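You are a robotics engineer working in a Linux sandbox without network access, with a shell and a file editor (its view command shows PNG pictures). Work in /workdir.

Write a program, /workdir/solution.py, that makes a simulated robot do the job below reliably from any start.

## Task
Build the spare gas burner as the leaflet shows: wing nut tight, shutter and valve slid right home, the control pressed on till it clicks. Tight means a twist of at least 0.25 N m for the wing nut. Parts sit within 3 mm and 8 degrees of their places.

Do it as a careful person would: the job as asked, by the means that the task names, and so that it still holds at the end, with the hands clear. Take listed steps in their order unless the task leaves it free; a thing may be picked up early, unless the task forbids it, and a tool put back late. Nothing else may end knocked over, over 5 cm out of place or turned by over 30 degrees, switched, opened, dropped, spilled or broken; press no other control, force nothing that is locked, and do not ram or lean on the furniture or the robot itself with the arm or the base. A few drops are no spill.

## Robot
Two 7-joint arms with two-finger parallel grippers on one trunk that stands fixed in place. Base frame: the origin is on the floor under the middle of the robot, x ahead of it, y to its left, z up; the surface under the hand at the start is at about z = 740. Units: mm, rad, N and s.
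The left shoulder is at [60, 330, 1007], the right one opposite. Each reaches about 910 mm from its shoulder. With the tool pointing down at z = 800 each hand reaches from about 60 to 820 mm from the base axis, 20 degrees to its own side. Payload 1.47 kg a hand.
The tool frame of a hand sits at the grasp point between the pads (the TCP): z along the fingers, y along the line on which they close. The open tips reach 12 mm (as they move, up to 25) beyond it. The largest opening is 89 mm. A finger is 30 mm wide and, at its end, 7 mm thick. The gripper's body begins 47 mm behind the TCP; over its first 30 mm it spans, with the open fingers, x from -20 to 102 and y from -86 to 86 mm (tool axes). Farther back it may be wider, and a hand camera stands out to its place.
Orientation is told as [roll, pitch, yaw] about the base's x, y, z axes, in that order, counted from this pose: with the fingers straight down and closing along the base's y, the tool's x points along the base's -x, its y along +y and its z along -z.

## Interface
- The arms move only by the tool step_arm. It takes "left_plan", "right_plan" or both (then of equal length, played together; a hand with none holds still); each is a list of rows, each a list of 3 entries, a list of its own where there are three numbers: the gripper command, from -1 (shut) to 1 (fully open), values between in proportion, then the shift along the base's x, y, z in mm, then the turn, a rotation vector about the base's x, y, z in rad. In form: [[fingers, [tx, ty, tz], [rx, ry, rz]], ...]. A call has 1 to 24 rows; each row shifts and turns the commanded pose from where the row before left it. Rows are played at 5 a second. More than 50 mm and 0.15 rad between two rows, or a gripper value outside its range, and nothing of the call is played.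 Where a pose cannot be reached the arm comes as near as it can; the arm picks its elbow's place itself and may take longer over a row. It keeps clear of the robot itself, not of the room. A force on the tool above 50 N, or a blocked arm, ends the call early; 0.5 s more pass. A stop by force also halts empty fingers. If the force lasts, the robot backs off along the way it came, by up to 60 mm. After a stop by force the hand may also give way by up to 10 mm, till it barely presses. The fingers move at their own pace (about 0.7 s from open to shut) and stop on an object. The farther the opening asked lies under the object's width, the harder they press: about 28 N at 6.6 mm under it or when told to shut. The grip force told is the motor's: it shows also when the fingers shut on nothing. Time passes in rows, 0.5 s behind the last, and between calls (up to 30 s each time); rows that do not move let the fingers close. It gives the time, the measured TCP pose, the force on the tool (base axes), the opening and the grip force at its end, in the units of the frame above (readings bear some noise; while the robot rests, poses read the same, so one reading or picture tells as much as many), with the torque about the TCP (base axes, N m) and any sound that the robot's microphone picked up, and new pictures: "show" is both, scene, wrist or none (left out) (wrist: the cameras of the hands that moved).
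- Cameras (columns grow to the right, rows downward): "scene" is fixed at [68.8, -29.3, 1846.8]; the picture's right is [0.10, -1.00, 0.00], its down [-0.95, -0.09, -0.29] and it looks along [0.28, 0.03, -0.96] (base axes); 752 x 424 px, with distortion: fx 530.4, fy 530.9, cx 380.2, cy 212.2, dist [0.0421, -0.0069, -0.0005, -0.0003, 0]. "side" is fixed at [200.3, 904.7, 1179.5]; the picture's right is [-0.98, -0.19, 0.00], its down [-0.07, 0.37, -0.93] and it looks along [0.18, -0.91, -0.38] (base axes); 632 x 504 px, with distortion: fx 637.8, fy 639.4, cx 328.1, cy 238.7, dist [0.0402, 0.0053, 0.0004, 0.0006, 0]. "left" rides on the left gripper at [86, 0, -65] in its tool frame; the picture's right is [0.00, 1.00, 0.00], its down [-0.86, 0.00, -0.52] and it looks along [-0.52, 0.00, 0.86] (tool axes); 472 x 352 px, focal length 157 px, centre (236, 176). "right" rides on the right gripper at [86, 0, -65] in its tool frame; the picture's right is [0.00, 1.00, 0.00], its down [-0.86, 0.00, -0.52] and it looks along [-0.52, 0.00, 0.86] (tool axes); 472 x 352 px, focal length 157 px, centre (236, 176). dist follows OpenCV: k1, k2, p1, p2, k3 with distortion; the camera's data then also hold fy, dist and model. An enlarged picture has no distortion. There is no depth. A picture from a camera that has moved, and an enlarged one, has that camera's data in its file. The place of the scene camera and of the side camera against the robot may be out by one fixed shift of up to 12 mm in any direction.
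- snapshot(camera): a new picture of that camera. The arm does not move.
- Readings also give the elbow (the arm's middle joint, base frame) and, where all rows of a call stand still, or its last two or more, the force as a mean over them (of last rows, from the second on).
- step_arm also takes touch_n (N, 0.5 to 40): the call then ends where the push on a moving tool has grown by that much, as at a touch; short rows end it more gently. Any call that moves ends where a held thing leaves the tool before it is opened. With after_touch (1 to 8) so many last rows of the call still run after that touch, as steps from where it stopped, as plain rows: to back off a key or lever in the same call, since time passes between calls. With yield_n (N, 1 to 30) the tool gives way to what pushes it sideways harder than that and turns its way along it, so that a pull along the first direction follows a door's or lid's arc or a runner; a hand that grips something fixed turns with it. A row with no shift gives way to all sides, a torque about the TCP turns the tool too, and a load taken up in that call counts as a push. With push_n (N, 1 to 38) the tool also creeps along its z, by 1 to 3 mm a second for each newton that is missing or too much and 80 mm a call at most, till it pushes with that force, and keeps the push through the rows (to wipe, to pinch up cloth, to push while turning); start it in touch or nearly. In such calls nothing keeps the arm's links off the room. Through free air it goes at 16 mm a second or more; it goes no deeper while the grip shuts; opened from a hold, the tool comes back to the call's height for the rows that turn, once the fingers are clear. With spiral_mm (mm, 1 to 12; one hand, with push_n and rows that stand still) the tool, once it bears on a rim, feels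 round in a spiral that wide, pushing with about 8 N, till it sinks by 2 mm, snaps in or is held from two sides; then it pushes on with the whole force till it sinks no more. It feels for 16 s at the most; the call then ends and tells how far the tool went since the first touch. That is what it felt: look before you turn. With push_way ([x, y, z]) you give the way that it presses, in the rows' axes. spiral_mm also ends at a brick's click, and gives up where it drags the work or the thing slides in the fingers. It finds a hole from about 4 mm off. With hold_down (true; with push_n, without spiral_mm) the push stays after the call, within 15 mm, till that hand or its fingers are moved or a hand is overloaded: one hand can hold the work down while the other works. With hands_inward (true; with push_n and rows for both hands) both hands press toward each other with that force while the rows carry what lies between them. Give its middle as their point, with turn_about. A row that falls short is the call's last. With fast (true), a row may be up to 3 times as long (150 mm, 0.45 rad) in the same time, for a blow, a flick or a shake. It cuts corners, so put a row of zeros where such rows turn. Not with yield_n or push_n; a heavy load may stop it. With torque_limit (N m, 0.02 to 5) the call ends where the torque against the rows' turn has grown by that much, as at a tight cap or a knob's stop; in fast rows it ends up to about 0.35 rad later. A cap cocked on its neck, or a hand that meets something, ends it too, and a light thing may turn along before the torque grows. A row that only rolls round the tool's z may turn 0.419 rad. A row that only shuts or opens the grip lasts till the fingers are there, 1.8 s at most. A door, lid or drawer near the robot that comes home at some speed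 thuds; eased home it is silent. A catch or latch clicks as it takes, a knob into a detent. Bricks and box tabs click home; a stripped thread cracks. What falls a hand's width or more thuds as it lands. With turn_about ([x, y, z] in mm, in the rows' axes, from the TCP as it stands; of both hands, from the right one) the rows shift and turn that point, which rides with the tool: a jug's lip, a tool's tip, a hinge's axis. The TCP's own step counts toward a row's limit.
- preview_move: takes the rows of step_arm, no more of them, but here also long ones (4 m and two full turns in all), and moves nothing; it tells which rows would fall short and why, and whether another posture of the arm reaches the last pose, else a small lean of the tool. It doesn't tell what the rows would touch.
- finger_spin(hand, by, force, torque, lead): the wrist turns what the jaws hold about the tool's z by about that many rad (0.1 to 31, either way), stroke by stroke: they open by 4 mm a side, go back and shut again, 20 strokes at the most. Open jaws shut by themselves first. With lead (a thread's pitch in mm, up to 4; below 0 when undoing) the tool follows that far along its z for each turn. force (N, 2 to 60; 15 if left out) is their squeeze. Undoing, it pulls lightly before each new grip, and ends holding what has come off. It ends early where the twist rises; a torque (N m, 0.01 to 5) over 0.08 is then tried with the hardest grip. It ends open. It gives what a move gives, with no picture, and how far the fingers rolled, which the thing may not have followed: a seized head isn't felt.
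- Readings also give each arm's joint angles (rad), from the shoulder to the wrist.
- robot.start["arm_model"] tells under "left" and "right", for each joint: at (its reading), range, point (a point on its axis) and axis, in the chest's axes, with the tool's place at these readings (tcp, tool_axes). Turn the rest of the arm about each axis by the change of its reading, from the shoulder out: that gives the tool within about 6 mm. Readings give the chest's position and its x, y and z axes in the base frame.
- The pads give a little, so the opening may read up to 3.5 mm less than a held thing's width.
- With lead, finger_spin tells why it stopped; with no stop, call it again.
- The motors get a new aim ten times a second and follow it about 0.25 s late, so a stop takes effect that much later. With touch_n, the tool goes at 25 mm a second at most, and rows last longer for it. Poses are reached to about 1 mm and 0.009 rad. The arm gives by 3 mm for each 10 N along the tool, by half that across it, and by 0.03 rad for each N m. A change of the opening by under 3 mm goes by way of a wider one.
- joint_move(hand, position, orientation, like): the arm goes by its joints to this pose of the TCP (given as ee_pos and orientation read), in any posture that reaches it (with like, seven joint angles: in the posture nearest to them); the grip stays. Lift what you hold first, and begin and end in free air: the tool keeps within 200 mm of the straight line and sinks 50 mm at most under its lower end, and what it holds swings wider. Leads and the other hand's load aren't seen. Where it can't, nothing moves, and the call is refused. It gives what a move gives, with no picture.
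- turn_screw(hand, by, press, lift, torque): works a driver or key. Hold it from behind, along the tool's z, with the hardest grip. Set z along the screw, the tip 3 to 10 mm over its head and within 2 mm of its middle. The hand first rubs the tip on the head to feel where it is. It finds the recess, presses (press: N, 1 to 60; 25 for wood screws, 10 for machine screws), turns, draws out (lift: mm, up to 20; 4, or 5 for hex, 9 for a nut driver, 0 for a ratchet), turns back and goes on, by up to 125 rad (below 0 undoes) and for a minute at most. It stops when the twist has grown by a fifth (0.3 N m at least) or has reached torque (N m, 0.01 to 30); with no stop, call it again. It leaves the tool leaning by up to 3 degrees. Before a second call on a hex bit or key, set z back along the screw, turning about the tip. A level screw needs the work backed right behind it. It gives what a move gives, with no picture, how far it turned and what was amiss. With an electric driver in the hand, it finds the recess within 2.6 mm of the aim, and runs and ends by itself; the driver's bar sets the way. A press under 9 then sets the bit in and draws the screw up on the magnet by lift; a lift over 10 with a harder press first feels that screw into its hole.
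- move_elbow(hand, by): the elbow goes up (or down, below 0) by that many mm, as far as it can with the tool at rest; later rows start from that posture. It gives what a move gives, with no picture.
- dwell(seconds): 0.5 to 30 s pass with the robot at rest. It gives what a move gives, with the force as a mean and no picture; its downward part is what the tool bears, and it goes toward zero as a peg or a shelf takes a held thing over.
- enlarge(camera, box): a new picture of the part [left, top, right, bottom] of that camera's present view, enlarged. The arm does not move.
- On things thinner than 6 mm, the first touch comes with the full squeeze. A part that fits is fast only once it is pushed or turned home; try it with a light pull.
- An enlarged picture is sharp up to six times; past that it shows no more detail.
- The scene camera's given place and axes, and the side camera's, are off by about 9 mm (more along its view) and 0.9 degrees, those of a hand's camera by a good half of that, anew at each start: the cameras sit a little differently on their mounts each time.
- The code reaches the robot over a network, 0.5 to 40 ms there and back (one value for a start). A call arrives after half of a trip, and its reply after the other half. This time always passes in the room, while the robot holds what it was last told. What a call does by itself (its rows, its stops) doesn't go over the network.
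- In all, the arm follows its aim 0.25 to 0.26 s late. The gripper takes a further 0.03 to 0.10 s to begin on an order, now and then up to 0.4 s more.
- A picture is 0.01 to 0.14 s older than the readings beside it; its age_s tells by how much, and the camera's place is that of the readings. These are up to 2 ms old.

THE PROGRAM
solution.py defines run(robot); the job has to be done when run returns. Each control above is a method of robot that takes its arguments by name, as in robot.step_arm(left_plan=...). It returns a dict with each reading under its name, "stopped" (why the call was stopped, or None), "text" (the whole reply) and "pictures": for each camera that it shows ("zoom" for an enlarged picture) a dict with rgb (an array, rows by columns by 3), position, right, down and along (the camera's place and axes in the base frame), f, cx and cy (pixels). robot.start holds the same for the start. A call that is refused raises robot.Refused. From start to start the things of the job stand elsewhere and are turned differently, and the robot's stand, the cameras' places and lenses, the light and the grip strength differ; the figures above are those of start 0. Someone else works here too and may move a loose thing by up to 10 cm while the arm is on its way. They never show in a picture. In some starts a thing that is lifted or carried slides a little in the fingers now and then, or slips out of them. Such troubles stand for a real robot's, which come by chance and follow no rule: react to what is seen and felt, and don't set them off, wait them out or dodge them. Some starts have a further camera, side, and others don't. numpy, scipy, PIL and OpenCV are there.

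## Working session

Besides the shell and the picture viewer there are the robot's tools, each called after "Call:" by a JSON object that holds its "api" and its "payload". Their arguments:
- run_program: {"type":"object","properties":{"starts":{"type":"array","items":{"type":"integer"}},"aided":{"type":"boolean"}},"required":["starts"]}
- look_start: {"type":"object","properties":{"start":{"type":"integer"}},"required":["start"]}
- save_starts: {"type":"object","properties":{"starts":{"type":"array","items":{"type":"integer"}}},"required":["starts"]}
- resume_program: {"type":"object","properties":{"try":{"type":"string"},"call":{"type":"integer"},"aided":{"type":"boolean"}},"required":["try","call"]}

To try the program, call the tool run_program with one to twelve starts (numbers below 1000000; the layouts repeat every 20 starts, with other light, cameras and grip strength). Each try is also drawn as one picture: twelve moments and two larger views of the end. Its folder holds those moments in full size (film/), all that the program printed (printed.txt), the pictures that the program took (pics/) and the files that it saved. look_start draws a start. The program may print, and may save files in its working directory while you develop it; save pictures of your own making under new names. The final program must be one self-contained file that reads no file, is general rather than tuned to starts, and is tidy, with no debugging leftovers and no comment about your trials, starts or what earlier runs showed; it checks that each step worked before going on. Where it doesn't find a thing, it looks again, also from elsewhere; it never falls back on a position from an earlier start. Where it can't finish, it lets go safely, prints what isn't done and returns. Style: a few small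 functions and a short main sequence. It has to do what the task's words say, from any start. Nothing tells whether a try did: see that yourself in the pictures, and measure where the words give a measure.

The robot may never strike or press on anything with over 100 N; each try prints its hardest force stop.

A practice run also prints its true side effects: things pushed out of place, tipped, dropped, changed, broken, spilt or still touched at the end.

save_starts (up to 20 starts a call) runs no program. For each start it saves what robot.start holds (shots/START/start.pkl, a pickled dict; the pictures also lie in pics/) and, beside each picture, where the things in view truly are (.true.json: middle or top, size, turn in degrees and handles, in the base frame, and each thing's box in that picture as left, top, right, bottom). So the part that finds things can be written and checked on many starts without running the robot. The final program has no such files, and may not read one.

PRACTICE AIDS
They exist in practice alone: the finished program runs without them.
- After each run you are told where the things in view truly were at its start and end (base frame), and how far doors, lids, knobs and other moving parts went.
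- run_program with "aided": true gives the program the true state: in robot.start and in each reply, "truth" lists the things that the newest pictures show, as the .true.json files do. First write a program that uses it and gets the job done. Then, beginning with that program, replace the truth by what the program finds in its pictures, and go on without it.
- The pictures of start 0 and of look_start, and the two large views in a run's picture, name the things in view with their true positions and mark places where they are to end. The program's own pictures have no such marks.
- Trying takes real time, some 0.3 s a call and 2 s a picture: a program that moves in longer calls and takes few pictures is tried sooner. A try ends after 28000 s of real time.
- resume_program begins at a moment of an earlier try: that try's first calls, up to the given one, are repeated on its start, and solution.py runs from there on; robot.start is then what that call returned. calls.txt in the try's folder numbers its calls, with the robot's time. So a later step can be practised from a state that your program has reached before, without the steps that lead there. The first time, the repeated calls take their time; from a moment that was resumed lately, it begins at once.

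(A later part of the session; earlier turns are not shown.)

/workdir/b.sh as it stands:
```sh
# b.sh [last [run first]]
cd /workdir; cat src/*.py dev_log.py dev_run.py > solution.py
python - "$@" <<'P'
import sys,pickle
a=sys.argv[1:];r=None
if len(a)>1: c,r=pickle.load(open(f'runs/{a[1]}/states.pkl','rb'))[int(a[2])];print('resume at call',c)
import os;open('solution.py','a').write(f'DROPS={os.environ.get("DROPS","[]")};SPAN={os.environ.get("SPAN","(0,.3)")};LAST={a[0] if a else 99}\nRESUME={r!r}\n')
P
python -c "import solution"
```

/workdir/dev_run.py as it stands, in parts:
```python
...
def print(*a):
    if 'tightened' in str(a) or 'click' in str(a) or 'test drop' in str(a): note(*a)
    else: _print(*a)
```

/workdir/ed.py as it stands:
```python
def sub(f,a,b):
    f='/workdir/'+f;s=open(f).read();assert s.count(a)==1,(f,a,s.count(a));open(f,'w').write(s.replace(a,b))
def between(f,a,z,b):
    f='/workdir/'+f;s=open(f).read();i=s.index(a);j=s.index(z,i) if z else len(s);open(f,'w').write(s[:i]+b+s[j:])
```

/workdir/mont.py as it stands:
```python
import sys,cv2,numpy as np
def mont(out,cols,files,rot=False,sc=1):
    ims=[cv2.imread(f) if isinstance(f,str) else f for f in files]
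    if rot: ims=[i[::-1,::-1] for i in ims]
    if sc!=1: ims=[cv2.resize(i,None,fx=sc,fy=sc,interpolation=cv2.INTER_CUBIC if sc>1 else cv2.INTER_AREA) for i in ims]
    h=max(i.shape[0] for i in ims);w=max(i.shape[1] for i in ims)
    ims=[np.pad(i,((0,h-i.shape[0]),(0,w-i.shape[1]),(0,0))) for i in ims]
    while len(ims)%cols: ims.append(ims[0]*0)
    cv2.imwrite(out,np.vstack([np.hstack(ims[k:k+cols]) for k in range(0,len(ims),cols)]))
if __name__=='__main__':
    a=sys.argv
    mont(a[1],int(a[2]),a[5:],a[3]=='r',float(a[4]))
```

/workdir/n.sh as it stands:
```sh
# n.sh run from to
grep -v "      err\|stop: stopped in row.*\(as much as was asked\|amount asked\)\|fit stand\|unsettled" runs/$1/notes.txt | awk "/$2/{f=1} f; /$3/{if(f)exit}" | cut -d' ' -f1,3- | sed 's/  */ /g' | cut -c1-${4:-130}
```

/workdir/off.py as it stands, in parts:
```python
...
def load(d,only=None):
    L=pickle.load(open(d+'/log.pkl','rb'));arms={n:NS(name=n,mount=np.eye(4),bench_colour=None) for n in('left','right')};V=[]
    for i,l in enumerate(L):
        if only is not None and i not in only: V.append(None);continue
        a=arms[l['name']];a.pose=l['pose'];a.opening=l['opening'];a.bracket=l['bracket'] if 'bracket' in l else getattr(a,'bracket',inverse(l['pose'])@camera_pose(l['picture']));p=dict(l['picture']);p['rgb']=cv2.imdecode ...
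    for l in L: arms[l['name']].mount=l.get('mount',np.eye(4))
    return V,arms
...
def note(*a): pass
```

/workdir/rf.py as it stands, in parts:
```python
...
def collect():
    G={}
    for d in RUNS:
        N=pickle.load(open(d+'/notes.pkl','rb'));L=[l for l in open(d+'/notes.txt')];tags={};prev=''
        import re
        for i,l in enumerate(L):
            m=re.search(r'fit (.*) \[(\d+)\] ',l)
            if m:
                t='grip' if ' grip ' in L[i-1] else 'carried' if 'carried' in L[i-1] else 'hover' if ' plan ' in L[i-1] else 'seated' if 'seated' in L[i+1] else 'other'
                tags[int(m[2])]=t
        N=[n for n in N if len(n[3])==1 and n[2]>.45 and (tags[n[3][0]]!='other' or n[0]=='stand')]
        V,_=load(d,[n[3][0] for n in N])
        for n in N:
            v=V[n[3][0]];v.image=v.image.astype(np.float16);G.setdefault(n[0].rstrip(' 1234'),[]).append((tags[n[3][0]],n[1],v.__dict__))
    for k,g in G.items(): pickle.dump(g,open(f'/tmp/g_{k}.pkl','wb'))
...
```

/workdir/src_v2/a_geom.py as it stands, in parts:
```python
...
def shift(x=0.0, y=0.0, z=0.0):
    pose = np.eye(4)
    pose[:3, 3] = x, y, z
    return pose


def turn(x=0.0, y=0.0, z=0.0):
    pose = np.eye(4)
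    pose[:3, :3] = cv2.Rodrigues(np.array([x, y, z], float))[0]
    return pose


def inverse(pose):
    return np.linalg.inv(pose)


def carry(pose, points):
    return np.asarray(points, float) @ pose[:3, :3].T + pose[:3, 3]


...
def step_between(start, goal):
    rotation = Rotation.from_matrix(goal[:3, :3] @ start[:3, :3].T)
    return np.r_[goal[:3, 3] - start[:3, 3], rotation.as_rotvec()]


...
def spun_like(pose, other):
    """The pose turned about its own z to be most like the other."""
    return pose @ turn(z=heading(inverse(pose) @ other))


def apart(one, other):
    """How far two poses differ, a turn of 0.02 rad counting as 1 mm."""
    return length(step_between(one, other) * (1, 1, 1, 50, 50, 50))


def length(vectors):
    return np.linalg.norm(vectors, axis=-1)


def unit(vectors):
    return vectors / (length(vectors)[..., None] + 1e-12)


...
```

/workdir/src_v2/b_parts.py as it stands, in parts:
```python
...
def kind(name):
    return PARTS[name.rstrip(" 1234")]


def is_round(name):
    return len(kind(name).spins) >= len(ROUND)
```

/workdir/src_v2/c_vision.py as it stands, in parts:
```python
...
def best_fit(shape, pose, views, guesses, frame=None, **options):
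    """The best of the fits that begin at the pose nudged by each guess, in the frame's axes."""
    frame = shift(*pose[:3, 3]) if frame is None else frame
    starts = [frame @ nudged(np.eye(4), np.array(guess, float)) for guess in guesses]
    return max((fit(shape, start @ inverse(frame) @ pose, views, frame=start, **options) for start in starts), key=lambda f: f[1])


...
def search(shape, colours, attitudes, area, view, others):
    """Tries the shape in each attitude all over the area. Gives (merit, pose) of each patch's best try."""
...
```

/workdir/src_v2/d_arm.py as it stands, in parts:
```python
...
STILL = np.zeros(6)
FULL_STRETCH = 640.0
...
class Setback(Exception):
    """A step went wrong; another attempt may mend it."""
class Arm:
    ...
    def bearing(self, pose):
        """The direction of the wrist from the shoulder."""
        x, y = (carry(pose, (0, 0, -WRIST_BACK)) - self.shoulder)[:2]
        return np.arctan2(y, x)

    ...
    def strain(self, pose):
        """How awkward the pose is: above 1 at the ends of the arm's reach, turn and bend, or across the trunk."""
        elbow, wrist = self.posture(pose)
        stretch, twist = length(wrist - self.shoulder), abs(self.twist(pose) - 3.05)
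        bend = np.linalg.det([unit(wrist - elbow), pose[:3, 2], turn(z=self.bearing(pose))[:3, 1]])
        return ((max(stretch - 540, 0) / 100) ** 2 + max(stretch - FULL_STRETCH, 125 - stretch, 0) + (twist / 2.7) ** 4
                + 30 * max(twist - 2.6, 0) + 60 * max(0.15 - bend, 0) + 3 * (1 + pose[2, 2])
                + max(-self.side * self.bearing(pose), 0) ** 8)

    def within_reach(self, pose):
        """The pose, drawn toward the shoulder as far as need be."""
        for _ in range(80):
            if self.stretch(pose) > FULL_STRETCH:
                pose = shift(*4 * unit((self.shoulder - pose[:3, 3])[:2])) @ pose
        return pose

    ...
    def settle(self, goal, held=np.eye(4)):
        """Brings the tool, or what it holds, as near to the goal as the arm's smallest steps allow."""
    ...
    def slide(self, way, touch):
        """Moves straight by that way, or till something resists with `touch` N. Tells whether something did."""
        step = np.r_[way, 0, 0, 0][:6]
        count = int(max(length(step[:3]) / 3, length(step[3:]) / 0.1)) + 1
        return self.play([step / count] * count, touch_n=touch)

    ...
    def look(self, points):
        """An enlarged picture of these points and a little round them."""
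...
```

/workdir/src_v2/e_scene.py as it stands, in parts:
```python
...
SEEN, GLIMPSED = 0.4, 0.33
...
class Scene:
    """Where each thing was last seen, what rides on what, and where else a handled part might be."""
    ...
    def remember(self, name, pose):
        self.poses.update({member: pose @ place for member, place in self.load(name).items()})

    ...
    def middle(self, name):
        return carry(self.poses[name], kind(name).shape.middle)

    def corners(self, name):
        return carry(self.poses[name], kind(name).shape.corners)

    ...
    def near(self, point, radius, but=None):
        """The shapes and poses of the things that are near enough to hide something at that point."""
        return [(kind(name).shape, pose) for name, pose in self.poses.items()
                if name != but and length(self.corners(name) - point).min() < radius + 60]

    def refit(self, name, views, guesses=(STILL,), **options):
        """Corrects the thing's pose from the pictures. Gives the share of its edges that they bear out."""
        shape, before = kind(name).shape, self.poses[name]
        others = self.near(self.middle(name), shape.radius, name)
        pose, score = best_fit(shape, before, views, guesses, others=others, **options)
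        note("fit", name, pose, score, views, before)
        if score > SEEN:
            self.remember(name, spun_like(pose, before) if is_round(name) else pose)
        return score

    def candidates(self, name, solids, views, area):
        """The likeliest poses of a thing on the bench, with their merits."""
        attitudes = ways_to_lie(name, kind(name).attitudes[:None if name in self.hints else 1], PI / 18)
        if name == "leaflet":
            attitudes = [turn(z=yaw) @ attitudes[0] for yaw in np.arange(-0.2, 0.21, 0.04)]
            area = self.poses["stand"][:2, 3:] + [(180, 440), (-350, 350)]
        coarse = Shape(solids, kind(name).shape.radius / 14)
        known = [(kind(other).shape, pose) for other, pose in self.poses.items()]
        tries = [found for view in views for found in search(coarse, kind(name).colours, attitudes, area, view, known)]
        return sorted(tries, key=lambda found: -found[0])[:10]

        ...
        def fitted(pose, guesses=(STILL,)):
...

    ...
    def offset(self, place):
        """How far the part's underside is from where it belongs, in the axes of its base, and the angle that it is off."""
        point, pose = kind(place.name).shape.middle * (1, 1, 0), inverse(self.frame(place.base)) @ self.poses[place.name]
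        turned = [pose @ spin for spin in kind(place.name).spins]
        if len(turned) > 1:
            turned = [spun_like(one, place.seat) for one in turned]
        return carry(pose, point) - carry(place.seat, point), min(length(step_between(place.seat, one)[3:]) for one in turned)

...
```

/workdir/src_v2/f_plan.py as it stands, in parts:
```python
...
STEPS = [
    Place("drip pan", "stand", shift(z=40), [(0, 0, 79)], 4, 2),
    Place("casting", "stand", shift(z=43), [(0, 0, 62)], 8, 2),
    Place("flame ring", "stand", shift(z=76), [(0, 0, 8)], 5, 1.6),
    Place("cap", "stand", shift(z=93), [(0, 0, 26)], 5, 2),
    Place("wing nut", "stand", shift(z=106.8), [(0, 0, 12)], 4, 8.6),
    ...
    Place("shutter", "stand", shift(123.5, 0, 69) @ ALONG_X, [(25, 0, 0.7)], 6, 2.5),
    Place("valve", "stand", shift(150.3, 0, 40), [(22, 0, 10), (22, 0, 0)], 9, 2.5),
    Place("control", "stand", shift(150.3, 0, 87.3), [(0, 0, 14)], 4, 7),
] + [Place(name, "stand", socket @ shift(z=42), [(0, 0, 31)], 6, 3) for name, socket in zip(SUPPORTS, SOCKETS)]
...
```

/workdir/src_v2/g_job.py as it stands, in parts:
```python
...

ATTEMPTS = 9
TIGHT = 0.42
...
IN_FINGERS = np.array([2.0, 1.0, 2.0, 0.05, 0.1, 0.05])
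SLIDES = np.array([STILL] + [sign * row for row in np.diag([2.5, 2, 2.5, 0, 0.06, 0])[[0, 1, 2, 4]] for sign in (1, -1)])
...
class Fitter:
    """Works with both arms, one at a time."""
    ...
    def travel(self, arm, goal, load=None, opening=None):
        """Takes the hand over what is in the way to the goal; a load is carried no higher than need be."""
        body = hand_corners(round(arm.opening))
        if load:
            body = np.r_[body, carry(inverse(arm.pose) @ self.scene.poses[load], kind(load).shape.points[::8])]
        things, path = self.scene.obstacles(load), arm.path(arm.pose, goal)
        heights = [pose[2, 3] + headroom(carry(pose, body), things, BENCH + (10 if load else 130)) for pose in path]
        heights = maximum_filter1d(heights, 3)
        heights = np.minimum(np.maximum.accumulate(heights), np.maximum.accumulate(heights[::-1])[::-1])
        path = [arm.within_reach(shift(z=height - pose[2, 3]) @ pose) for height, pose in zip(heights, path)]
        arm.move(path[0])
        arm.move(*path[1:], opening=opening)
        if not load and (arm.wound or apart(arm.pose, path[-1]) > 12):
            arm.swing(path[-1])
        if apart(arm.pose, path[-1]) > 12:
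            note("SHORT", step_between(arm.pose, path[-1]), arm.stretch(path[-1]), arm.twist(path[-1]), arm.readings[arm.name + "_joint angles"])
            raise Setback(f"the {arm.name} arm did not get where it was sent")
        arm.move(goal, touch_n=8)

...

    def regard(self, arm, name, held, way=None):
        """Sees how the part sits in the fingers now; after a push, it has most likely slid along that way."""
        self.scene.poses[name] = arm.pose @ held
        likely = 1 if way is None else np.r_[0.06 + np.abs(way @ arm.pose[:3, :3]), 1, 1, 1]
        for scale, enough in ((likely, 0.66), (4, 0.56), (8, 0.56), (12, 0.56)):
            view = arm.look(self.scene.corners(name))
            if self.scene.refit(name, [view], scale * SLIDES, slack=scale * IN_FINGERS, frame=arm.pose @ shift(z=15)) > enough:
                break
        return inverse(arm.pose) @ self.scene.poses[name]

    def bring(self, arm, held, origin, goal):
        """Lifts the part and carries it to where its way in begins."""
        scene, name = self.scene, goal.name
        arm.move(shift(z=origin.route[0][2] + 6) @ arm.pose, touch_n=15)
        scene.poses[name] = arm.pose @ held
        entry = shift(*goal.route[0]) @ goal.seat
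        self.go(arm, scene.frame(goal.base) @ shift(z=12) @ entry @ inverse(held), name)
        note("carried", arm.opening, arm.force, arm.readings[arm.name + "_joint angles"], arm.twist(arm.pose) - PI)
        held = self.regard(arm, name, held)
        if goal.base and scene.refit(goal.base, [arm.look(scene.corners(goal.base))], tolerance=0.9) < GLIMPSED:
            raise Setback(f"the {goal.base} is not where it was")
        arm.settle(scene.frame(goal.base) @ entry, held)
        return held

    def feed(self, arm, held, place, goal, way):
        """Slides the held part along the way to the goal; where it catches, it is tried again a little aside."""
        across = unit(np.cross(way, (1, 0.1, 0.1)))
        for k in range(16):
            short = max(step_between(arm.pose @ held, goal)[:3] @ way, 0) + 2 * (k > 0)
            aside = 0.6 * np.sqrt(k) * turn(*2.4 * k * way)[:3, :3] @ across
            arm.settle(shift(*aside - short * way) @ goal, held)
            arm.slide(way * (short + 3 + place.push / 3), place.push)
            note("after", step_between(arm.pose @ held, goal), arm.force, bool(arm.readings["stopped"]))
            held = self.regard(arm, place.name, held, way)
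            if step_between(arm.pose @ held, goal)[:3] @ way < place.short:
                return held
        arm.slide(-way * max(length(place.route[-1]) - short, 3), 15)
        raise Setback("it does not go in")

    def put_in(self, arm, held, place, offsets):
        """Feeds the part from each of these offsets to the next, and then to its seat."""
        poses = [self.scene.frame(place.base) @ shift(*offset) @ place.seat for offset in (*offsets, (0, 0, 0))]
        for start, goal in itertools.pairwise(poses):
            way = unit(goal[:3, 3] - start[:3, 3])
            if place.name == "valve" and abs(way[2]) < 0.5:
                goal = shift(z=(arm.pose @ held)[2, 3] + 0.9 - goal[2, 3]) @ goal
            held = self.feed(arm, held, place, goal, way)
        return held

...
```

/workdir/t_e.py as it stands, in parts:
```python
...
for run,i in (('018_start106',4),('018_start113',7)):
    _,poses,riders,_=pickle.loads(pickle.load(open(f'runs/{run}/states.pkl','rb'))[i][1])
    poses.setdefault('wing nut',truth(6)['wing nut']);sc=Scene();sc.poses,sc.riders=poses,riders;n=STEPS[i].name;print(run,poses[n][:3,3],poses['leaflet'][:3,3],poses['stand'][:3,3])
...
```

```bash
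cd /workdir && cat > e1.py <<'E'
from ed import *
B,D,E_,F,G=('src/'+n+'.py' for n in('b_parts','d_arm','e_scene','f_plan','g_job'))
between(E_,"    def refit(","    def candidates(",'''    def fitted(self, name, views, guesses=(STILL,), **options):
        """The thing's pose as the pictures show it, and the share of its edges that they bear out."""
        shape, before = kind(name).shape, self.poses[name]
        others = self.near(self.middle(name), shape.radius, name)
        pose, score = best_fit(shape, before, views, guesses, others=others, **options)
        note("fit", name, pose, score, views, before)
        return spun_like(pose, before) if is_round(name) else pose, score

    def refit(self, name, views, guesses=(STILL,), **options):
        """Corrects the thing's pose if the pictures bear it out. Gives how well they do."""
        pose, score = self.fitted(name, views, guesses, **options)
        if score > SEEN:
            self.remember(name, pose)
        return score

''')
between(G,"    def regard(","    def bring(",'''    def regard(self, arm, name, held, way=None):
        """Sees how the part sits in the fingers now. A push leaves it as it was, or slides it along that way."""
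        def tried(view, guesses, freedom, favour=0.0):
            pose, score = scene.fitted(name, [view], guesses, slack=freedom * IN_FINGERS, frame=arm.pose @ shift(z=15))
            return pose, score + favour

        scene = self.scene
        scene.poses[name] = arm.pose @ held
        view = arm.look(scene.corners(name))
        if way is None:
            fits = [tried(view, SLIDES, 1)]
        else:
            along = np.r_[0.06 + np.abs(way @ arm.pose[:3, :3]), 1, 1, 1]
            fits = [tried(view, [STILL], 0.01, 0.15), tried(view, along * SLIDES, along)]
        if max(score for _, score in fits) < 0.66:
            sags = [np.r_[-depth * arm.pose[2, :3], 0, 0, 0] for depth in range(5, 50, 4)]
            view = arm.look(np.r_[scene.corners(name), scene.corners(name) - (0, 0, 40)])
            fits.append(tried(view, [*4 * SLIDES, *8 * SLIDES, *sags], 4, -0.1))
        scene.poses[name] = max(fits + [(scene.poses[name], 0.45)], key=lambda found: found[1])[0]
        return inverse(arm.pose) @ scene.poses[name]

''')
sub(G,'''            body = np.r_[body, carry(inverse(arm.pose) @ self.scene.poses[load], kind(load).shape.points[::8])]
''','''            points = carry(inverse(arm.pose) @ self.scene.poses[load], kind(load).shape.points[::8])
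            body = np.r_[body, points, points + (0, 0, max(5 - points[np.abs(points[:, 0]) < 15, 2].min(initial=5), 0))]
''')
sub(G,"a load is carried no higher than need be.","a load has room to sag in the fingers.")
between(G,"    def feed(","    def put_in(",'''    def feed(self, arm, held, place, goal, way):
        """Slides the held part along the way to the goal. Where it catches, it is tried round where it got farthest."""
        across, centre, least, misses = unit(np.cross(way, (1, 0.1, 0.1))), np.zeros(3), np.inf, 0
        left = step_between(arm.pose @ held, goal)[:3]
        for attempt in range(20):
            short = max(left @ way, 0) + 2 * (attempt > 0)
            aside = centre + 0.6 * np.sqrt(misses) * turn(*2.4 * attempt * way)[:3, :3] @ across
            arm.settle(shift(*aside - short * way) @ goal, held)
            arm.slide(way * (short + 3 + place.push / 3), place.push)
            note("after", step_between(arm.pose @ held, goal), arm.force, bool(arm.readings["stopped"]))
            held = self.regard(arm, place.name, held, way)
            left, misses = step_between(arm.pose @ held, goal)[:3], misses + 1
            if left @ way < place.short:
                return held
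            if left @ way < least - 0.8:
                centre, least, misses = way * (left @ way) - left, left @ way, 1
        arm.slide(-way * max(length(place.route[-1]) - short, 3), 15)
        raise Setback("it does not go in")

''')
sub(G,"ATTEMPTS = 9","ATTEMPTS = 12")
sub(E_,"shape.middle * (1, 1, 0)","shape.middle * (1, 1, 0.5)")
sub(E_,"How far the part's underside is","How far the part is")
sub(F,'shift(150.3, 0, 40)','shift(150.8, 0, 40)')
sub(F,'shift(150.3, 0, 87.3), [(0, 0, 14)], 4, 7','shift(151.3, 0, 87.3), [(0, 0, 14)], 6, 7')
between(D,"        return ((max(stretch - 540","    def within_reach",'''        return (max(stretch - 540, 0) ** 2 / 1e4 + max(stretch - FULL_STRETCH, 125 - stretch, 0)
                + (twist / 2.7) ** 4 + 30 * max(twist - 2.6, 0) + 60 * max(0.15 - bend, 0)
                + (1 + pose[2, 2]) * (3 + max(280 - stretch, 0) / 7) + max(-self.side * self.bearing(pose), 0) ** 8)

''')
E
python e1.py; cat > t_g.py <<'E'
# replay in-hand regards after pushes
from off import *
import off,re
for run in sys.argv[1:]:
    d='runs/'+run;L=open(d+'/notes.txt').readlines();N={n[3][0]:n for n in pickle.load(open(d+'/notes.pkl','rb'))[::-1] if len(n[3])==1}
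    ids=[int(re.search(r'\[(\d+)\]',l)[1]) for i,l in enumerate(L) if ' after ' in L[i-1] and ' fit ' in l][:int(os.environ.get('N',30))]
    V,_=load(d,ids);St=pickle.load(open(d+'/states.pkl','rb'))
    for i in ids:
        name,pose,score,_,old=N[i];v=V[i];k=[s.name for s in STEPS].index(name)
        F=Fitter.__new__(Fitter);F.scene=Scene();F.scene.poses=pickle.loads(St[k][1])[1];out=[];off.note=lambda *a:out.append(a)
        way=np.array([0,0,-1.]) if name not in('valve','shutter') else -F.scene.poses['stand'][:3,0]
        h=F.regard(NS(pose=v.tool,look=lambda p:v),name,inverse(v.tool)@old,way);m=step_between(old,v.tool@h)
        print(name[-7:],i,*['%.2f'%o[3] for o in out],*([m[:3].round(1),np.degrees(m[3:]).round()] if apart(old,v.tool@h)>.7 else []),end=' | ')
    print()
E
N=16 python t_g.py 019_start115 021_start136 021_start111 019_start104
```

```text
rip pan 22 0.88 0.89 | casting 29 0.78 0.81 | me ring 36 0.46 0.98 [0.1 0.3 0. ] [ 3. -1. -0.] | me ring 37 0.95 0.98 | cap 44 0.74 0.78 | ing nut 51 0.58 0.58 |  shield 71 0.83 0.84 | shutter 78 0.83 0.86 | valve 85 0.71 0.73 | valve 86 0.62 0.66 | valve 87 0.29 0.81 [0.5 2.4 0.3] [-4. -0.  1.] | valve 88 0.41 0.81 [-0.2  0.8  0.1] [-2.  1.  0.] | valve 89 0.77 0.86 | valve 90 0.74 0.90 [ 0.1 -0.9  0. ] [-2. -0. -1.] | valve 91 0.55 0.88 [ 0.1 -1.1 -0.8] [-3. -0.  0.] | valve 92 0.75 0.88 | 
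rip pan 22 0.92 0.93 | casting 29 0.49 0.73 [-0.1 -0.3 -2.2] [-0.  0. -0.] | me ring 36 0.95 0.95 | cap 43 0.68 0.76 | cap 44 0.71 0.75 | cap 45 0.77 0.78 | cap 46 0.77 0.76 | ing nut 53 0.81 0.83 |  shield 72 0.84 0.85 | shutter 79 0.80 0.84 | valve 86 0.73 0.77 | valve 87 0.74 0.76 | valve 88 0.75 0.77 | control 95 0.92 0.92 | control 96 0.92 0.92 | control 97 0.92 0.92 | 
rip pan 17 0.86 0.89 | rip pan 18 0.87 0.87 | casting 25 0.70 0.72 | me ring 32 0.30 0.92 [0.1 0.7 0.1] [ 6. -1.  0.] | me ring 33 0.30 0.96 [0.  0.7 0.1] [ 5. -0. -0.] | me ring 34 0.95 0.96 | me ring 35 0.96 0.96 | cap 42 0.76 0.77 | ing nut 49 0.58 0.84 [ 0.1 -0.1  0.6] [ 0.  0. 13.] |  shield 68 0.53 0.82 [ 0.9 -0.   1.2] [ 0. -1. -0.] |  shield 69 0.82 0.83 | shutter 76 0.79 0.84 | valve 83 0.73 0.78 | valve 84 0.73 0.76 | control 91 0.93 0.95 | control 92 0.90 0.92 | 
rip pan 17 0.94 0.95 | casting 24 0.61 0.65 | casting 25 0.59 0.66 | me ring 33 0.37 0.97 [ 0.1  0.4 -0.1] [ 4. -0. -0.] | me ring 34 0.95 0.95 | cap 41 0.78 0.79 | ing nut 48 0.63 0.85 [0.  0.1 1.1] [-1. -0.  0.] |  shield 68 0.88 0.89 | shutter 75 0.78 0.82 | valve 82 0.66 0.67 | valve 83 0.68 0.74 | valve 84 0.39 0.80 [0.1 1.3 0.1] [-2. -0. -2.] | valve 85 0.53 0.85 [0.  0.9 0.2] [-2.  0. -1.] | valve 86 0.73 0.89 [-0.2  0.3  0. ] [-1.  0. -0.] | valve 87 0.39 0.79 [-0.2  1.5  0.2] [-4.  1. -0.] | valve 88 0.75 0.77 | 
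```

```bash
cd /workdir && DROPS="['wing nut','shutter','valve','control','pot support 1','pot support 3']" SPAN="(0.05,.45)" sh b.sh && tail -2 solution.py
```

```text
DROPS=['wing nut','shutter','valve','control','pot support 1','pot support 3'];SPAN=(0.05,.45);LAST=99
RESUME=None
```

Call:
{"api": "run_program", "payload": {"starts": [141,143,145,148,149,152,156,157], "aided": true}}

```text
start 141: the program ran to its end; ended at 2304 s after 1810 calls; force stops 0; side effects: none; picture: runs/022_start141/film.png
truly, at the start (base frame, mm): burner stand middle [623.0, -32.0, 798.0], turned -87.0 degrees; drip pan middle [492.0, -460.0, 747.0], turned -73.0 degrees; burner casting middle [425.0, 7.0, 760.0], turned -90.0 degrees; flame ring middle [606.0, -239.0, 749.0], turned 0.0 degrees; burner cap middle [647.0, -459.0, 747.0], turned -143.0 degrees; wind shield middle [739.0, 269.0, 770.0], turned -35.0 degrees; gas valve middle [468.0, -219.0, 769.0], turned 60.0 degrees; air shutter middle [454.0, -139.0, 761.0], turned 6.0 degrees; pot support middle [469.0, 315.0, 793.0], turned -166.0 degrees; pot support middle [480.0, 272.0, 793.0], turned -166.0 degrees; pot support middle [491.0, 230.0, 793.0], turned -166.0 degrees; pot support middle [502.0, 187.0, 793.0], turned -166.0 degrees; wing nut middle [672.0, -362.0, 749.0], turned -158.0 degrees; gas control middle [412.0, -295.0, 749.0], turned -65.0 degrees; shutter rest middle [454.0, -139.0, 745.0], turned -84.0 degrees; support holder middle [477.0, 249.0, 760.0], turned -76.0 degrees
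truly, at the end (base frame, mm): burner stand middle [623.0, -32.0, 798.0], turned -87.0 degrees; drip pan middle [620.0, 18.0, 787.0], turned -83.0 degrees; burner casting middle [623.0, -30.0, 803.0], turned -87.0 degrees; flame ring middle [620.0, 19.0, 824.0], turned 61.0 degrees; burner cap middle [620.0, 19.0, 840.0], turned -96.0 degrees; wind shield middle [621.0, 19.0, 810.0], turned -86.0 degrees; gas valve middle [628.0, -131.0, 809.0], turned -87.0 degrees; air shutter middle [627.0, -106.0, 808.0], turned 4.0 degrees; pot support middle [564.0, -45.0, 827.0], turned -132.0 degrees; pot support middle [551.0, 62.0, 829.0], turned 90.0 degrees; pot support middle [677.0, 82.0, 827.0], turned 48.0 degrees; pot support middle [683.0, -38.0, 827.0], turned -42.0 degrees; wing nut middle [620.0, 19.0, 856.0], turned -131.0 degrees; gas control middle [628.0, -132.0, 836.0], turned 81.0 degrees; support holder middle [474.0, 249.0, 760.0], turned -77.0 degrees
casting: the fingers met something
pot support 1: it does not seem to sit right
pot support 3: it does not go in
pot support 3: it does not go in
pot support 3: it is not where it was seen before
pot support 3: no hand can take it as it lies
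pot support 3: the fingers met something
pot support 3: no hand can take it as it lies
pot support 3: no hand can take it as it lies
pot support 3: it is not where it was seen before
pot support 3: it is not where it was seen before
pot support 3: the right hand met something
FAILED the pot support 3 could not be put in
calls 1810 real 1783 cpu 219

start 143: the program ran to its end; ended at 2491 s after 2000 calls; force stops 0; side effects: gb shutter on the floor; picture: runs/022_start143/film.png
truly, at the start (base frame, mm): burner stand middle [572.0, -30.0, 798.0], turned -83.0 degrees; drip pan middle [398.0, -365.0, 747.0], turned -86.0 degrees; burner casting middle [391.0, 97.0, 760.0], turned -89.0 degrees; flame ring middle [576.0, -269.0, 749.0], turned 3.0 degrees; burner cap middle [568.0, -403.0, 747.0], turned 82.0 degrees; wind shield middle [614.0, 371.0, 770.0], turned 29.0 degrees; gas valve middle [430.0, -159.0, 769.0], turned -80.0 degrees; air shutter middle [367.0, -43.0, 761.0], turned 9.0 degrees; pot support middle [433.0, 403.0, 793.0], turned 163.0 degrees; pot support middle [420.0, 361.0, 793.0], turned 163.0 degrees; pot support middle [408.0, 319.0, 793.0], turned 163.0 degrees; pot support middle [395.0, 277.0, 793.0], turned 163.0 degrees; wing nut middle [444.0, -256.0, 749.0], turned -167.0 degrees; gas control middle [369.0, -203.0, 749.0], turned -107.0 degrees; support holder middle [406.0, 343.0, 760.0], turned -107.0 degrees; shutter rest middle [367.0, -43.0, 745.0], turned -81.0 degrees
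truly, at the end (base frame, mm): burner stand middle [572.0, -30.0, 798.0], turned -83.0 degrees; drip pan middle [567.0, 20.0, 787.0], turned -125.0 degrees; burner casting middle [573.0, -27.0, 803.0], turned -83.0 degrees; flame ring middle [567.0, 22.0, 825.0], turned 41.0 degrees; burner cap middle [566.0, 21.0, 840.0], turned 119.0 degrees; wind shield middle [567.0, 22.0, 810.0], turned -84.0 degrees; gas valve middle [584.0, -128.0, 809.0], turned -83.0 degrees; air shutter middle [244.0, 83.0, 10.0], turned 66.0 degrees; pot support middle [514.0, -46.0, 827.0], turned -128.0 degrees; pot support middle [500.0, 73.0, 827.0], turned 142.0 degrees; pot support middle [619.0, 87.0, 827.0], turned 52.0 degrees; pot support middle [633.0, -32.0, 827.0], turned -38.0 degrees; wing nut middle [462.0, -154.0, 747.0], turned -142.0 degrees; gas control middle [584.0, -129.0, 836.0], turned -56.0 degrees; support holder middle [403.0, 345.0, 760.0], turned -107.0 degrees
wing nut: the right hand met something
wing nut: the right hand met something
wing nut: the left hand met something
wing nut: the right hand met something
wing nut: the right hand met something
wing nut: the left hand met something
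wing nut: the right hand met something
wing nut: the right hand met something
wing nut: the left hand met something
wing nut: the right hand met something
wing nut: the right hand met something
FAILED the wing nut could not be put in
shutter: no hand can take it as it lies
shutter: no hand can take it as it lies
shutter: no hand can take it as it lies
shutter: no hand can take it as it lies
shutter: no hand can take it as it lies
shutter: no hand can take it as it lies
shutter: no hand can take it as it lies
shutter: no hand can take it as it lies
shutter: no hand can take it as it lies
shutter: no hand can take it as it lies
shutter: no hand can take it as it lies
FAILED the shutter could not be put in
pot support 2: it does not seem to sit right
pot support 3: it does not seem to sit right
calls 2000 real 1915 cpu 356

start 145: the program ran to its end; ended at 2725 s after 2158 calls; force stops 0; side effects: none; picture: runs/022_start145/film.png
truly, at the start (base frame, mm): burner stand middle [474.0, 3.0, 798.0], turned -86.0 degrees; drip pan middle [339.0, -344.0, 747.0], turned 1.0 degrees; burner casting middle [308.0, 75.0, 760.0], turned -91.0 degrees; flame ring middle [547.0, -257.0, 749.0], turned 3.0 degrees; burner cap middle [478.0, -399.0, 747.0], turned 171.0 degrees; wind shield middle [537.0, 381.0, 770.0], turned -105.0 degrees; gas valve middle [356.0, -203.0, 769.0], turned -102.0 degrees; air shutter middle [313.0, -99.0, 761.0], turned -33.0 degrees; pot support middle [295.0, 366.0, 793.0], turned -159.0 degrees; pot support middle [311.0, 325.0, 793.0], turned -159.0 degrees; pot support middle [327.0, 284.0, 793.0], turned -159.0 degrees; pot support middle [342.0, 243.0, 793.0], turned -159.0 degrees; wing nut middle [468.0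, -195.0, 749.0], turned 151.0 degrees; gas control middle [276.0, -237.0, 749.0], turned -111.0 degrees; shutter rest middle [313.0, -99.0, 745.0], turned -123.0 degrees; support holder middle [311.0, 301.0, 760.0], turned -69.0 degrees
truly, at the end (base frame, mm): burner stand middle [473.0, 3.0, 798.0], turned -86.0 degrees; drip pan middle [470.0, 54.0, 787.0], turned 17.0 degrees; burner casting middle [473.0, 6.0, 803.0], turned -86.0 degrees; flame ring middle [470.0, 54.0, 825.0], turned 37.0 degrees; burner cap middle [470.0, 54.0, 840.0], turned -170.0 degrees; wind shield middle [469.0, 55.0, 810.0], turned -86.0 degrees; gas valve middle [481.0, -96.0, 809.0], turned -86.0 degrees; air shutter middle [446.0, -57.0, 759.0], turned 3.0 degrees; pot support middle [414.0, -10.0, 827.0], turned -131.0 degrees; pot support middle [302.0, 228.0, 751.0], turned 20.0 degrees; pot support middle [525.0, 118.0, 827.0], turned 49.0 degrees; pot support middle [533.0, -2.0, 827.0], turned -41.0 degrees; wing nut middle [473.0, -142.0, 747.0], turned 162.0 degrees; gas control middle [481.0, -96.0, 836.0], turned 156.0 degrees; support holder middle [303.0, 298.0, 760.0], turned -73.0 degrees
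wing nut: the right hand met something
wing nut: the right hand met something
wing nut: the right hand met something
wing nut: the right hand met something
wing nut: the left hand met something
wing nut: the right hand met something
wing nut: the right hand met something
FAILED it slipped out of the fingers
shutter: it is not where it was seen before
shutter: it is not where it was seen before
shutter: no hand can take it as it lies
shutter: no hand can take it as it lies
shutter: it is not where it was seen before
shutter: no hand can take it as it lies
shutter: no hand can take it as it lies
shutter: no hand can take it as it lies
shutter: no hand can take it as it lies
shutter: no hand can take it as it lies
shutter: no hand can take it as it lies
FAILED the shutter could not be put in
control: it did not stay where it was put
control: it slipped out of the fingers
control: it does not seem to sit right
pot support 1: no hand can take it as it lies
pot support 2: it does not seem to sit right
pot support 3: no hand can take it as it lies
FAILED the left arm did not get where it was sent
pot support 4: it does not seem to sit right
calls 2158 real 1983 cpu 308

start 148: the program ran to its end; ended at 2295 s after 1823 calls; force stops 0; side effects: none; picture: runs/022_start148/film.png
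truly, at the start (base frame, mm): burner stand middle [537.0, 40.0, 798.0], turned -90.0 degrees; drip pan middle [389.0, -273.0, 747.0], turned -92.0 degrees; burner casting middle [361.0, 116.0, 760.0], turned 74.0 degrees; flame ring middle [646.0, -278.0, 749.0], turned 177.0 degrees; burner cap middle [525.0, -294.0, 747.0], turned 114.0 degrees; wind shield middle [574.0, 311.0, 770.0], turned -116.0 degrees; gas valve middle [370.0, -155.0, 769.0], turned 33.0 degrees; air shutter middle [388.0, -25.0, 761.0], turned -17.0 degrees; pot support middle [418.0, 471.0, 793.0], turned 153.0 degrees; pot support middle [398.0, 431.0, 793.0], turned 153.0 degrees; pot support middle [378.0, 392.0, 793.0], turned 153.0 degrees; pot support middle [359.0, 353.0, 793.0], turned 153.0 degrees; wing nut middle [510.0, -149.0, 749.0], turned -56.0 degrees; gas control middle [290.0, -255.0, 749.0], turned -16.0 degrees; shutter rest middle [388.0, -25.0, 745.0], turned -107.0 degrees; support holder middle [380.0, 416.0, 760.0], turned -117.0 degrees
truly, at the end (base frame, mm): burner stand middle [537.0, 40.0, 798.0], turned -90.0 degrees; drip pan middle [537.0, 90.0, 787.0], turned -156.0 degrees; burner casting middle [538.0, 43.0, 803.0], turned -90.0 degrees; flame ring middle [538.0, 92.0, 825.0], turned -149.0 degrees; burner cap middle [538.0, 90.0, 840.0], turned 160.0 degrees; wind shield middle [537.0, 91.0, 810.0], turned -90.0 degrees; gas valve middle [537.0, -59.0, 809.0], turned -90.0 degrees; air shutter middle [538.0, -33.0, 808.0], turned 179.0 degrees; pot support middle [477.0, 30.0, 827.0], turned -135.0 degrees; pot support middle [477.0, 151.0, 827.0], turned 135.0 degrees; pot support middle [597.0, 151.0, 827.0], turned 45.0 degrees; pot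 support middle [618.0, 20.0, 768.0], turned 128.0 degrees; wing nut middle [423.0, -58.0, 748.0], turned -4.0 degrees; gas control middle [537.0, -60.0, 836.0], turned 49.0 degrees; support holder middle [378.0, 419.0, 760.0], turned -118.0 degrees
wing nut: no hand can take it as it lies
wing nut: no hand can take it as it lies
wing nut: no hand can take it as it lies
wing nut: no hand can take it as it lies
wing nut: no hand can take it as it lies
wing nut: no hand can take it as it lies
wing nut: no hand can take it as it lies
wing nut: no hand can take it as it lies
wing nut: no hand can take it as it lies
wing nut: no hand can take it as it lies
wing nut: no hand can take it as it lies
FAILED the wing nut could not be put in
pot support 1: it does not go in
pot support 1: no hand can take it as it lies
pot support 1: no hand can take it as it lies
pot support 1: no hand can take it as it lies
pot support 1: no hand can take it as it lies
pot support 1: no hand can take it as it lies
pot support 1: no hand can take it as it lies
pot support 1: no hand can take it as it lies
pot support 1: no hand can take it as it lies
pot support 1: no hand can take it as it lies
FAILED the pot support 1 could not be put in
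pot support 2: it does not seem to sit right
pot support 3: it does not seem to sit right
pot support 4: it does not seem to sit right
calls 1823 real 1808 cpu 311

start 149: the program ran to its end; ended at 2710 s after 2269 calls; force stops 0; side effects: none; picture: runs/022_start149/film.png
truly, at the start (base frame, mm): burner stand middle [503.0, 31.0, 798.0], turned -86.0 degrees; drip pan middle [337.0, -300.0, 747.0], turned 72.0 degrees; burner casting middle [260.0, 170.0, 760.0], turned -106.0 degrees; flame ring middle [508.0, -182.0, 749.0], turned -84.0 degrees; burner cap middle [533.0, -303.0, 747.0], turned 75.0 degrees; wind shield middle [576.0, 328.0, 770.0], turned -19.0 degrees; gas valve middle [295.0, -91.0, 769.0], turned 38.0 degrees; air shutter middle [289.0, 39.0, 761.0], turned -2.0 degrees; pot support middle [291.0, 437.0, 793.0], turned -159.0 degrees; pot support middle [306.0, 396.0, 793.0], turned -159.0 degrees; pot support middle [322.0, 354.0, 793.0], turned -159.0 degrees; pot support middle [338.0, 313.0, 793.0], turned -159.0 degrees; wing nut middle [346.0, -173.0, 749.0], turned -81.0 degrees; gas control middle [278.0, -180.0, 749.0], turned -25.0 degrees; support holder middle [306.0, 372.0, 760.0], turned -69.0 degrees; shutter rest middle [289.0, 39.0, 745.0], turned -92.0 degrees
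truly, at the end (base frame, mm): burner stand middle [504.0, 32.0, 798.0], turned -86.0 degrees; drip pan middle [501.0, 84.0, 787.0], turned 75.0 degrees; burner casting middle [504.0, 35.0, 803.0], turned -86.0 degrees; flame ring middle [501.0, 84.0, 825.0], turned -85.0 degrees; burner cap middle [500.0, 82.0, 840.0], turned 104.0 degrees; wind shield middle [501.0, 84.0, 810.0], turned -86.0 degrees; gas valve middle [510.0, -66.0, 809.0], turned -86.0 degrees; air shutter middle [508.0, -40.0, 808.0], turned 4.0 degrees; pot support middle [445.0, 19.0, 827.0], turned -131.0 degrees; pot support middle [437.0, 139.0, 827.0], turned 139.0 degrees; pot support middle [556.0, 147.0, 827.0], turned 49.0 degrees; pot support middle [437.0, 216.0, 746.0], turned -80.0 degrees; wing nut middle [415.0, -98.0, 748.0], turned -112.0 degrees; gas control middle [510.0, -67.0, 836.0], turned -12.0 degrees; support holder middle [303.0, 372.0, 760.0], turned -70.0 degrees
cap: the fingers did not close on it as they should
wing nut: no hand can take it as it lies
wing nut: no hand can take it as it lies
wing nut: no hand can take it as it lies
wing nut: no hand can take it as it lies
wing nut: no hand can take it as it lies
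wing nut: no hand can take it as it lies
wing nut: no hand can take it as it lies
wing nut: no hand can take it as it lies
wing nut: no hand can take it as it lies
wing nut: no hand can take it as it lies
wing nut: no hand can take it as it lies
FAILED the wing nut could not be put in
control: no hand can take it as it lies
pot support 1: it is not where it was seen before
pot support 1: it is not where it was seen before
pot support 1: the fingers did not close on it as they should
pot support 1: the fingers did not close on it as they should
FAILED the pot support 1 is not to be seen
pot support 2: it does not seem to sit right
pot support 3: it does not go in
calls 2269 real 2091 cpu 309

start 152: the program ran to its end; ended at 3031 s after 2517 calls; force stops 0; side effects: gb shutter on the floor; picture: runs/022_start152/film.png
truly, at the start (base frame, mm): burner stand middle [508.0, -53.0, 798.0], turned -85.0 degrees; drip pan middle [336.0, -483.0, 747.0], turned -94.0 degrees; burner casting middle [317.0, -26.0, 760.0], turned -84.0 degrees; flame ring middle [476.0, -309.0, 749.0], turned -124.0 degrees; burner cap middle [550.0, -530.0, 747.0], turned -147.0 degrees; wind shield middle [490.0, 280.0, 770.0], turned 69.0 degrees; gas valve middle [333.0, -282.0, 769.0], turned -86.0 degrees; air shutter middle [325.0, -164.0, 761.0], turned -12.0 degrees; pot support middle [333.0, 246.0, 793.0], turned 171.0 degrees; pot support middle [325.0, 202.0, 793.0], turned 171.0 degrees; pot support middle [318.0, 159.0, 793.0], turned 171.0 degrees; pot support middle [311.0, 115.0, 793.0], turned 171.0 degrees; wing nut middle [394.0, -329.0, 749.0], turned 85.0 degrees; gas control middle [289.0, -361.0, 749.0], turned -63.0 degrees; support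 holder middle [313.0, 182.0, 760.0], turned -99.0 degrees; shutter rest middle [325.0, -164.0, 745.0], turned -102.0 degrees
truly, at the end (base frame, mm): burner stand middle [508.0, -53.0, 798.0], turned -85.0 degrees; drip pan middle [504.0, -2.0, 787.0], turned -24.0 degrees; burner casting middle [507.0, -51.0, 803.0], turned -85.0 degrees; flame ring middle [503.0, -2.0, 824.0], turned -44.0 degrees; burner cap middle [504.0, -2.0, 840.0], turned -111.0 degrees; wind shield middle [503.0, -2.0, 810.0], turned -85.0 degrees; gas valve middle [516.0, -152.0, 809.0], turned -85.0 degrees; air shutter middle [-744.0, 461.0, 17.0], turned -67.0 degrees; pot support middle [449.0, -67.0, 827.0], turned -130.0 degrees; pot support middle [363.0, 195.0, 751.0], turned 170.0 degrees; pot support middle [559.0, 62.0, 827.0], turned 50.0 degrees; pot support middle [568.0, -58.0, 827.0], turned -40.0 degrees; wing nut middle [504.0, -3.0, 856.0], turned 50.0 degrees; gas control middle [516.0, -152.0, 836.0], turned -41.0 degrees
FAILED the shutter is not to be seen
control: it did not stay where it was put
control: it slipped out of the fingers
pot support 1: the left hand met something
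pot support 2: it does not seem to sit right
pot support 3: no hand can take it as it lies
pot support 3: it is not where it was seen before
pot support 3: it is not where it was seen before
pot support 3: it is not where it was seen before
pot support 3: it is not where it was seen before
pot support 3: it is not where it was seen before
pot support 3: no hand can take it as it lies
pot support 3: no hand can take it as it lies
pot support 3: no hand can take it as it lies
pot support 3: no hand can take it as it lies
pot support 3: it is not where it was seen before
FAILED the pot support 3 could not be put in
pot support 4: it does not seem to sit right
calls 2517 real 2257 cpu 342

start 156: the program ran to its end; ended at 1873 s after 1507 calls; force stops 0; side effects: none; picture: runs/022_start156/film.png
truly, at the start (base frame, mm): burner stand middle [515.0, 111.0, 798.0], turned -88.0 degrees; drip pan middle [416.0, -394.0, 747.0], turned 176.0 degrees; burner casting middle [280.0, 157.0, 760.0], turned -91.0 degrees; flame ring middle [597.0, -264.0, 749.0], turned -111.0 degrees; burner cap middle [592.0, -385.0, 747.0], turned -112.0 degrees; wind shield middle [526.0, 411.0, 770.0], turned -64.0 degrees; gas valve middle [370.0, 5.0, 769.0], turned -68.0 degrees; air shutter middle [318.0, -70.0, 761.0], turned 18.0 degrees; pot support middle [347.0, 485.0, 793.0], turned 172.0 degrees; pot support middle [341.0, 441.0, 793.0], turned 172.0 degrees; pot support middle [335.0, 398.0, 793.0], turned 172.0 degrees; pot support middle [329.0, 354.0, 793.0], turned 172.0 degrees; wing nut middle [351.0, -128.0, 749.0], turned -149.0 degrees; gas control middle [427.0, -133.0, 749.0], turned 158.0 degrees; shutter rest middle [318.0, -70.0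, 745.0], turned -72.0 degrees; support holder middle [329.0, 421.0, 760.0], turned -98.0 degrees
truly, at the end (base frame, mm): burner stand middle [515.0, 111.0, 798.0], turned -88.0 degrees; drip pan middle [514.0, 161.0, 787.0], turned -42.0 degrees; burner casting middle [516.0, 113.0, 803.0], turned -89.0 degrees; flame ring middle [515.0, 161.0, 824.0], turned -80.0 degrees; burner cap middle [513.0, 162.0, 840.0], turned -82.0 degrees; wind shield middle [515.0, 162.0, 810.0], turned -88.0 degrees; gas valve middle [518.0, 12.0, 809.0], turned -88.0 degrees; air shutter middle [518.0, 38.0, 808.0], turned -179.0 degrees; pot support middle [456.0, 100.0, 827.0], turned -133.0 degrees; pot support middle [452.0, 220.0, 827.0], turned 137.0 degrees; pot support middle [572.0, 223.0, 827.0], turned 47.0 degrees; pot support middle [575.0, 103.0, 827.0], turned -43.0 degrees; wing nut middle [514.0, 161.0, 856.0], turned 41.0 degrees; gas control middle [518.0, 11.0, 836.0], turned -148.0 degrees; support holder middle [327.0, 421.0, 760.0], turned -99.0 degrees
pot support 1: it did not stay where it was put
pot support 2: it does not seem to sit right
pot support 3: it does not seem to sit right
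pot support 4: it does not seem to sit right
calls 1507 real 1472 cpu 160

start 157: the program ran to its end; ended at 3099 s after 2616 calls; force stops 0; side effects: none; picture: runs/022_start157/film.png
truly, at the start (base frame, mm): burner stand middle [543.0, 12.0, 798.0], turned -83.0 degrees; drip pan middle [416.0, -484.0, 747.0], turned -13.0 degrees; burner casting middle [329.0, 136.0, 760.0], turned -92.0 degrees; flame ring middle [665.0, -260.0, 749.0], turned 172.0 degrees; burner cap middle [588.0, -447.0, 747.0], turned 18.0 degrees; wind shield middle [574.0, 297.0, 770.0], turned -45.0 degrees; gas valve middle [511.0, -200.0, 769.0], turned -102.0 degrees; air shutter middle [396.0, -134.0, 761.0], turned 0.0 degrees; pot support middle [361.0, 395.0, 793.0], turned -170.0 degrees; pot support middle [368.0, 352.0, 793.0], turned -170.0 degrees; pot support middle [375.0, 308.0, 793.0], turned -170.0 degrees; pot support middle [383.0, 265.0, 793.0], turned -170.0 degrees; wing nut middle [584.0, -234.0, 749.0], turned 85.0 degrees; gas control middle [416.0, -348.0, 749.0], turned -2.0 degrees; shutter rest middle [396.0, -134.0, 745.0], turned -90.0 degrees; support holder middle [363.0, 329.0, 760.0], turned -80.0 degrees
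truly, at the end (base frame, mm): burner stand middle [541.0, 14.0, 798.0], turned -84.0 degrees; drip pan middle [535.0, 64.0, 787.0], turned -5.0 degrees; burner casting middle [541.0, 17.0, 803.0], turned -84.0 degrees; flame ring middle [535.0, 66.0, 825.0], turned -154.0 degrees; burner cap middle [536.0, 64.0, 840.0], turned 57.0 degrees; wind shield middle [536.0, 64.0, 810.0], turned -84.0 degrees; gas valve middle [552.0, -84.0, 809.0], turned -84.0 degrees; air shutter middle [549.0, -58.0, 808.0], turned 7.0 degrees; pot support middle [483.0, -2.0, 827.0], turned -129.0 degrees; pot support middle [470.0, 118.0, 827.0], turned 141.0 degrees; pot support middle [589.0, 130.0, 827.0], turned 51.0 degrees; pot support middle [601.0, 11.0, 827.0], turned -39.0 degrees; wing nut middle [561.0, -182.0, 748.0], turned -76.0 degrees; gas control middle [553.0, -86.0, 848.0], turned -38.0 degrees; support holder middle [360.0, 329.0, 760.0], turned -81.0 degrees
wing nut: no hand can take it as it lies
wing nut: no hand can take it as it lies
wing nut: no hand can take it as it lies
wing nut: no hand can take it as it lies
wing nut: no hand can take it as it lies
wing nut: no hand can take it as it lies
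wing nut: it is not where it was seen before
wing nut: it is not where it was seen before
FAILED the right hand met something
shutter: the fingers met something
shutter: the fingers met something
shutter: the fingers met something
shutter: it is not where it was seen before
control: it does not go in
control: no hand can take it as it lies
control: the left arm did not get where it was sent
control: the left arm did not get where it was sent
control: the left arm did not get where it was sent
control: the right arm did not get where it was sent
control: the left arm did not get where it was sent
control: the right arm did not get where it was sent
control: the left arm did not get where it was sent
FAILED the control could not be put in
pot support 2: it does not seem to sit right
pot support 3: it does not seem to sit right
calls 2616 real 2254 cpu 344
```

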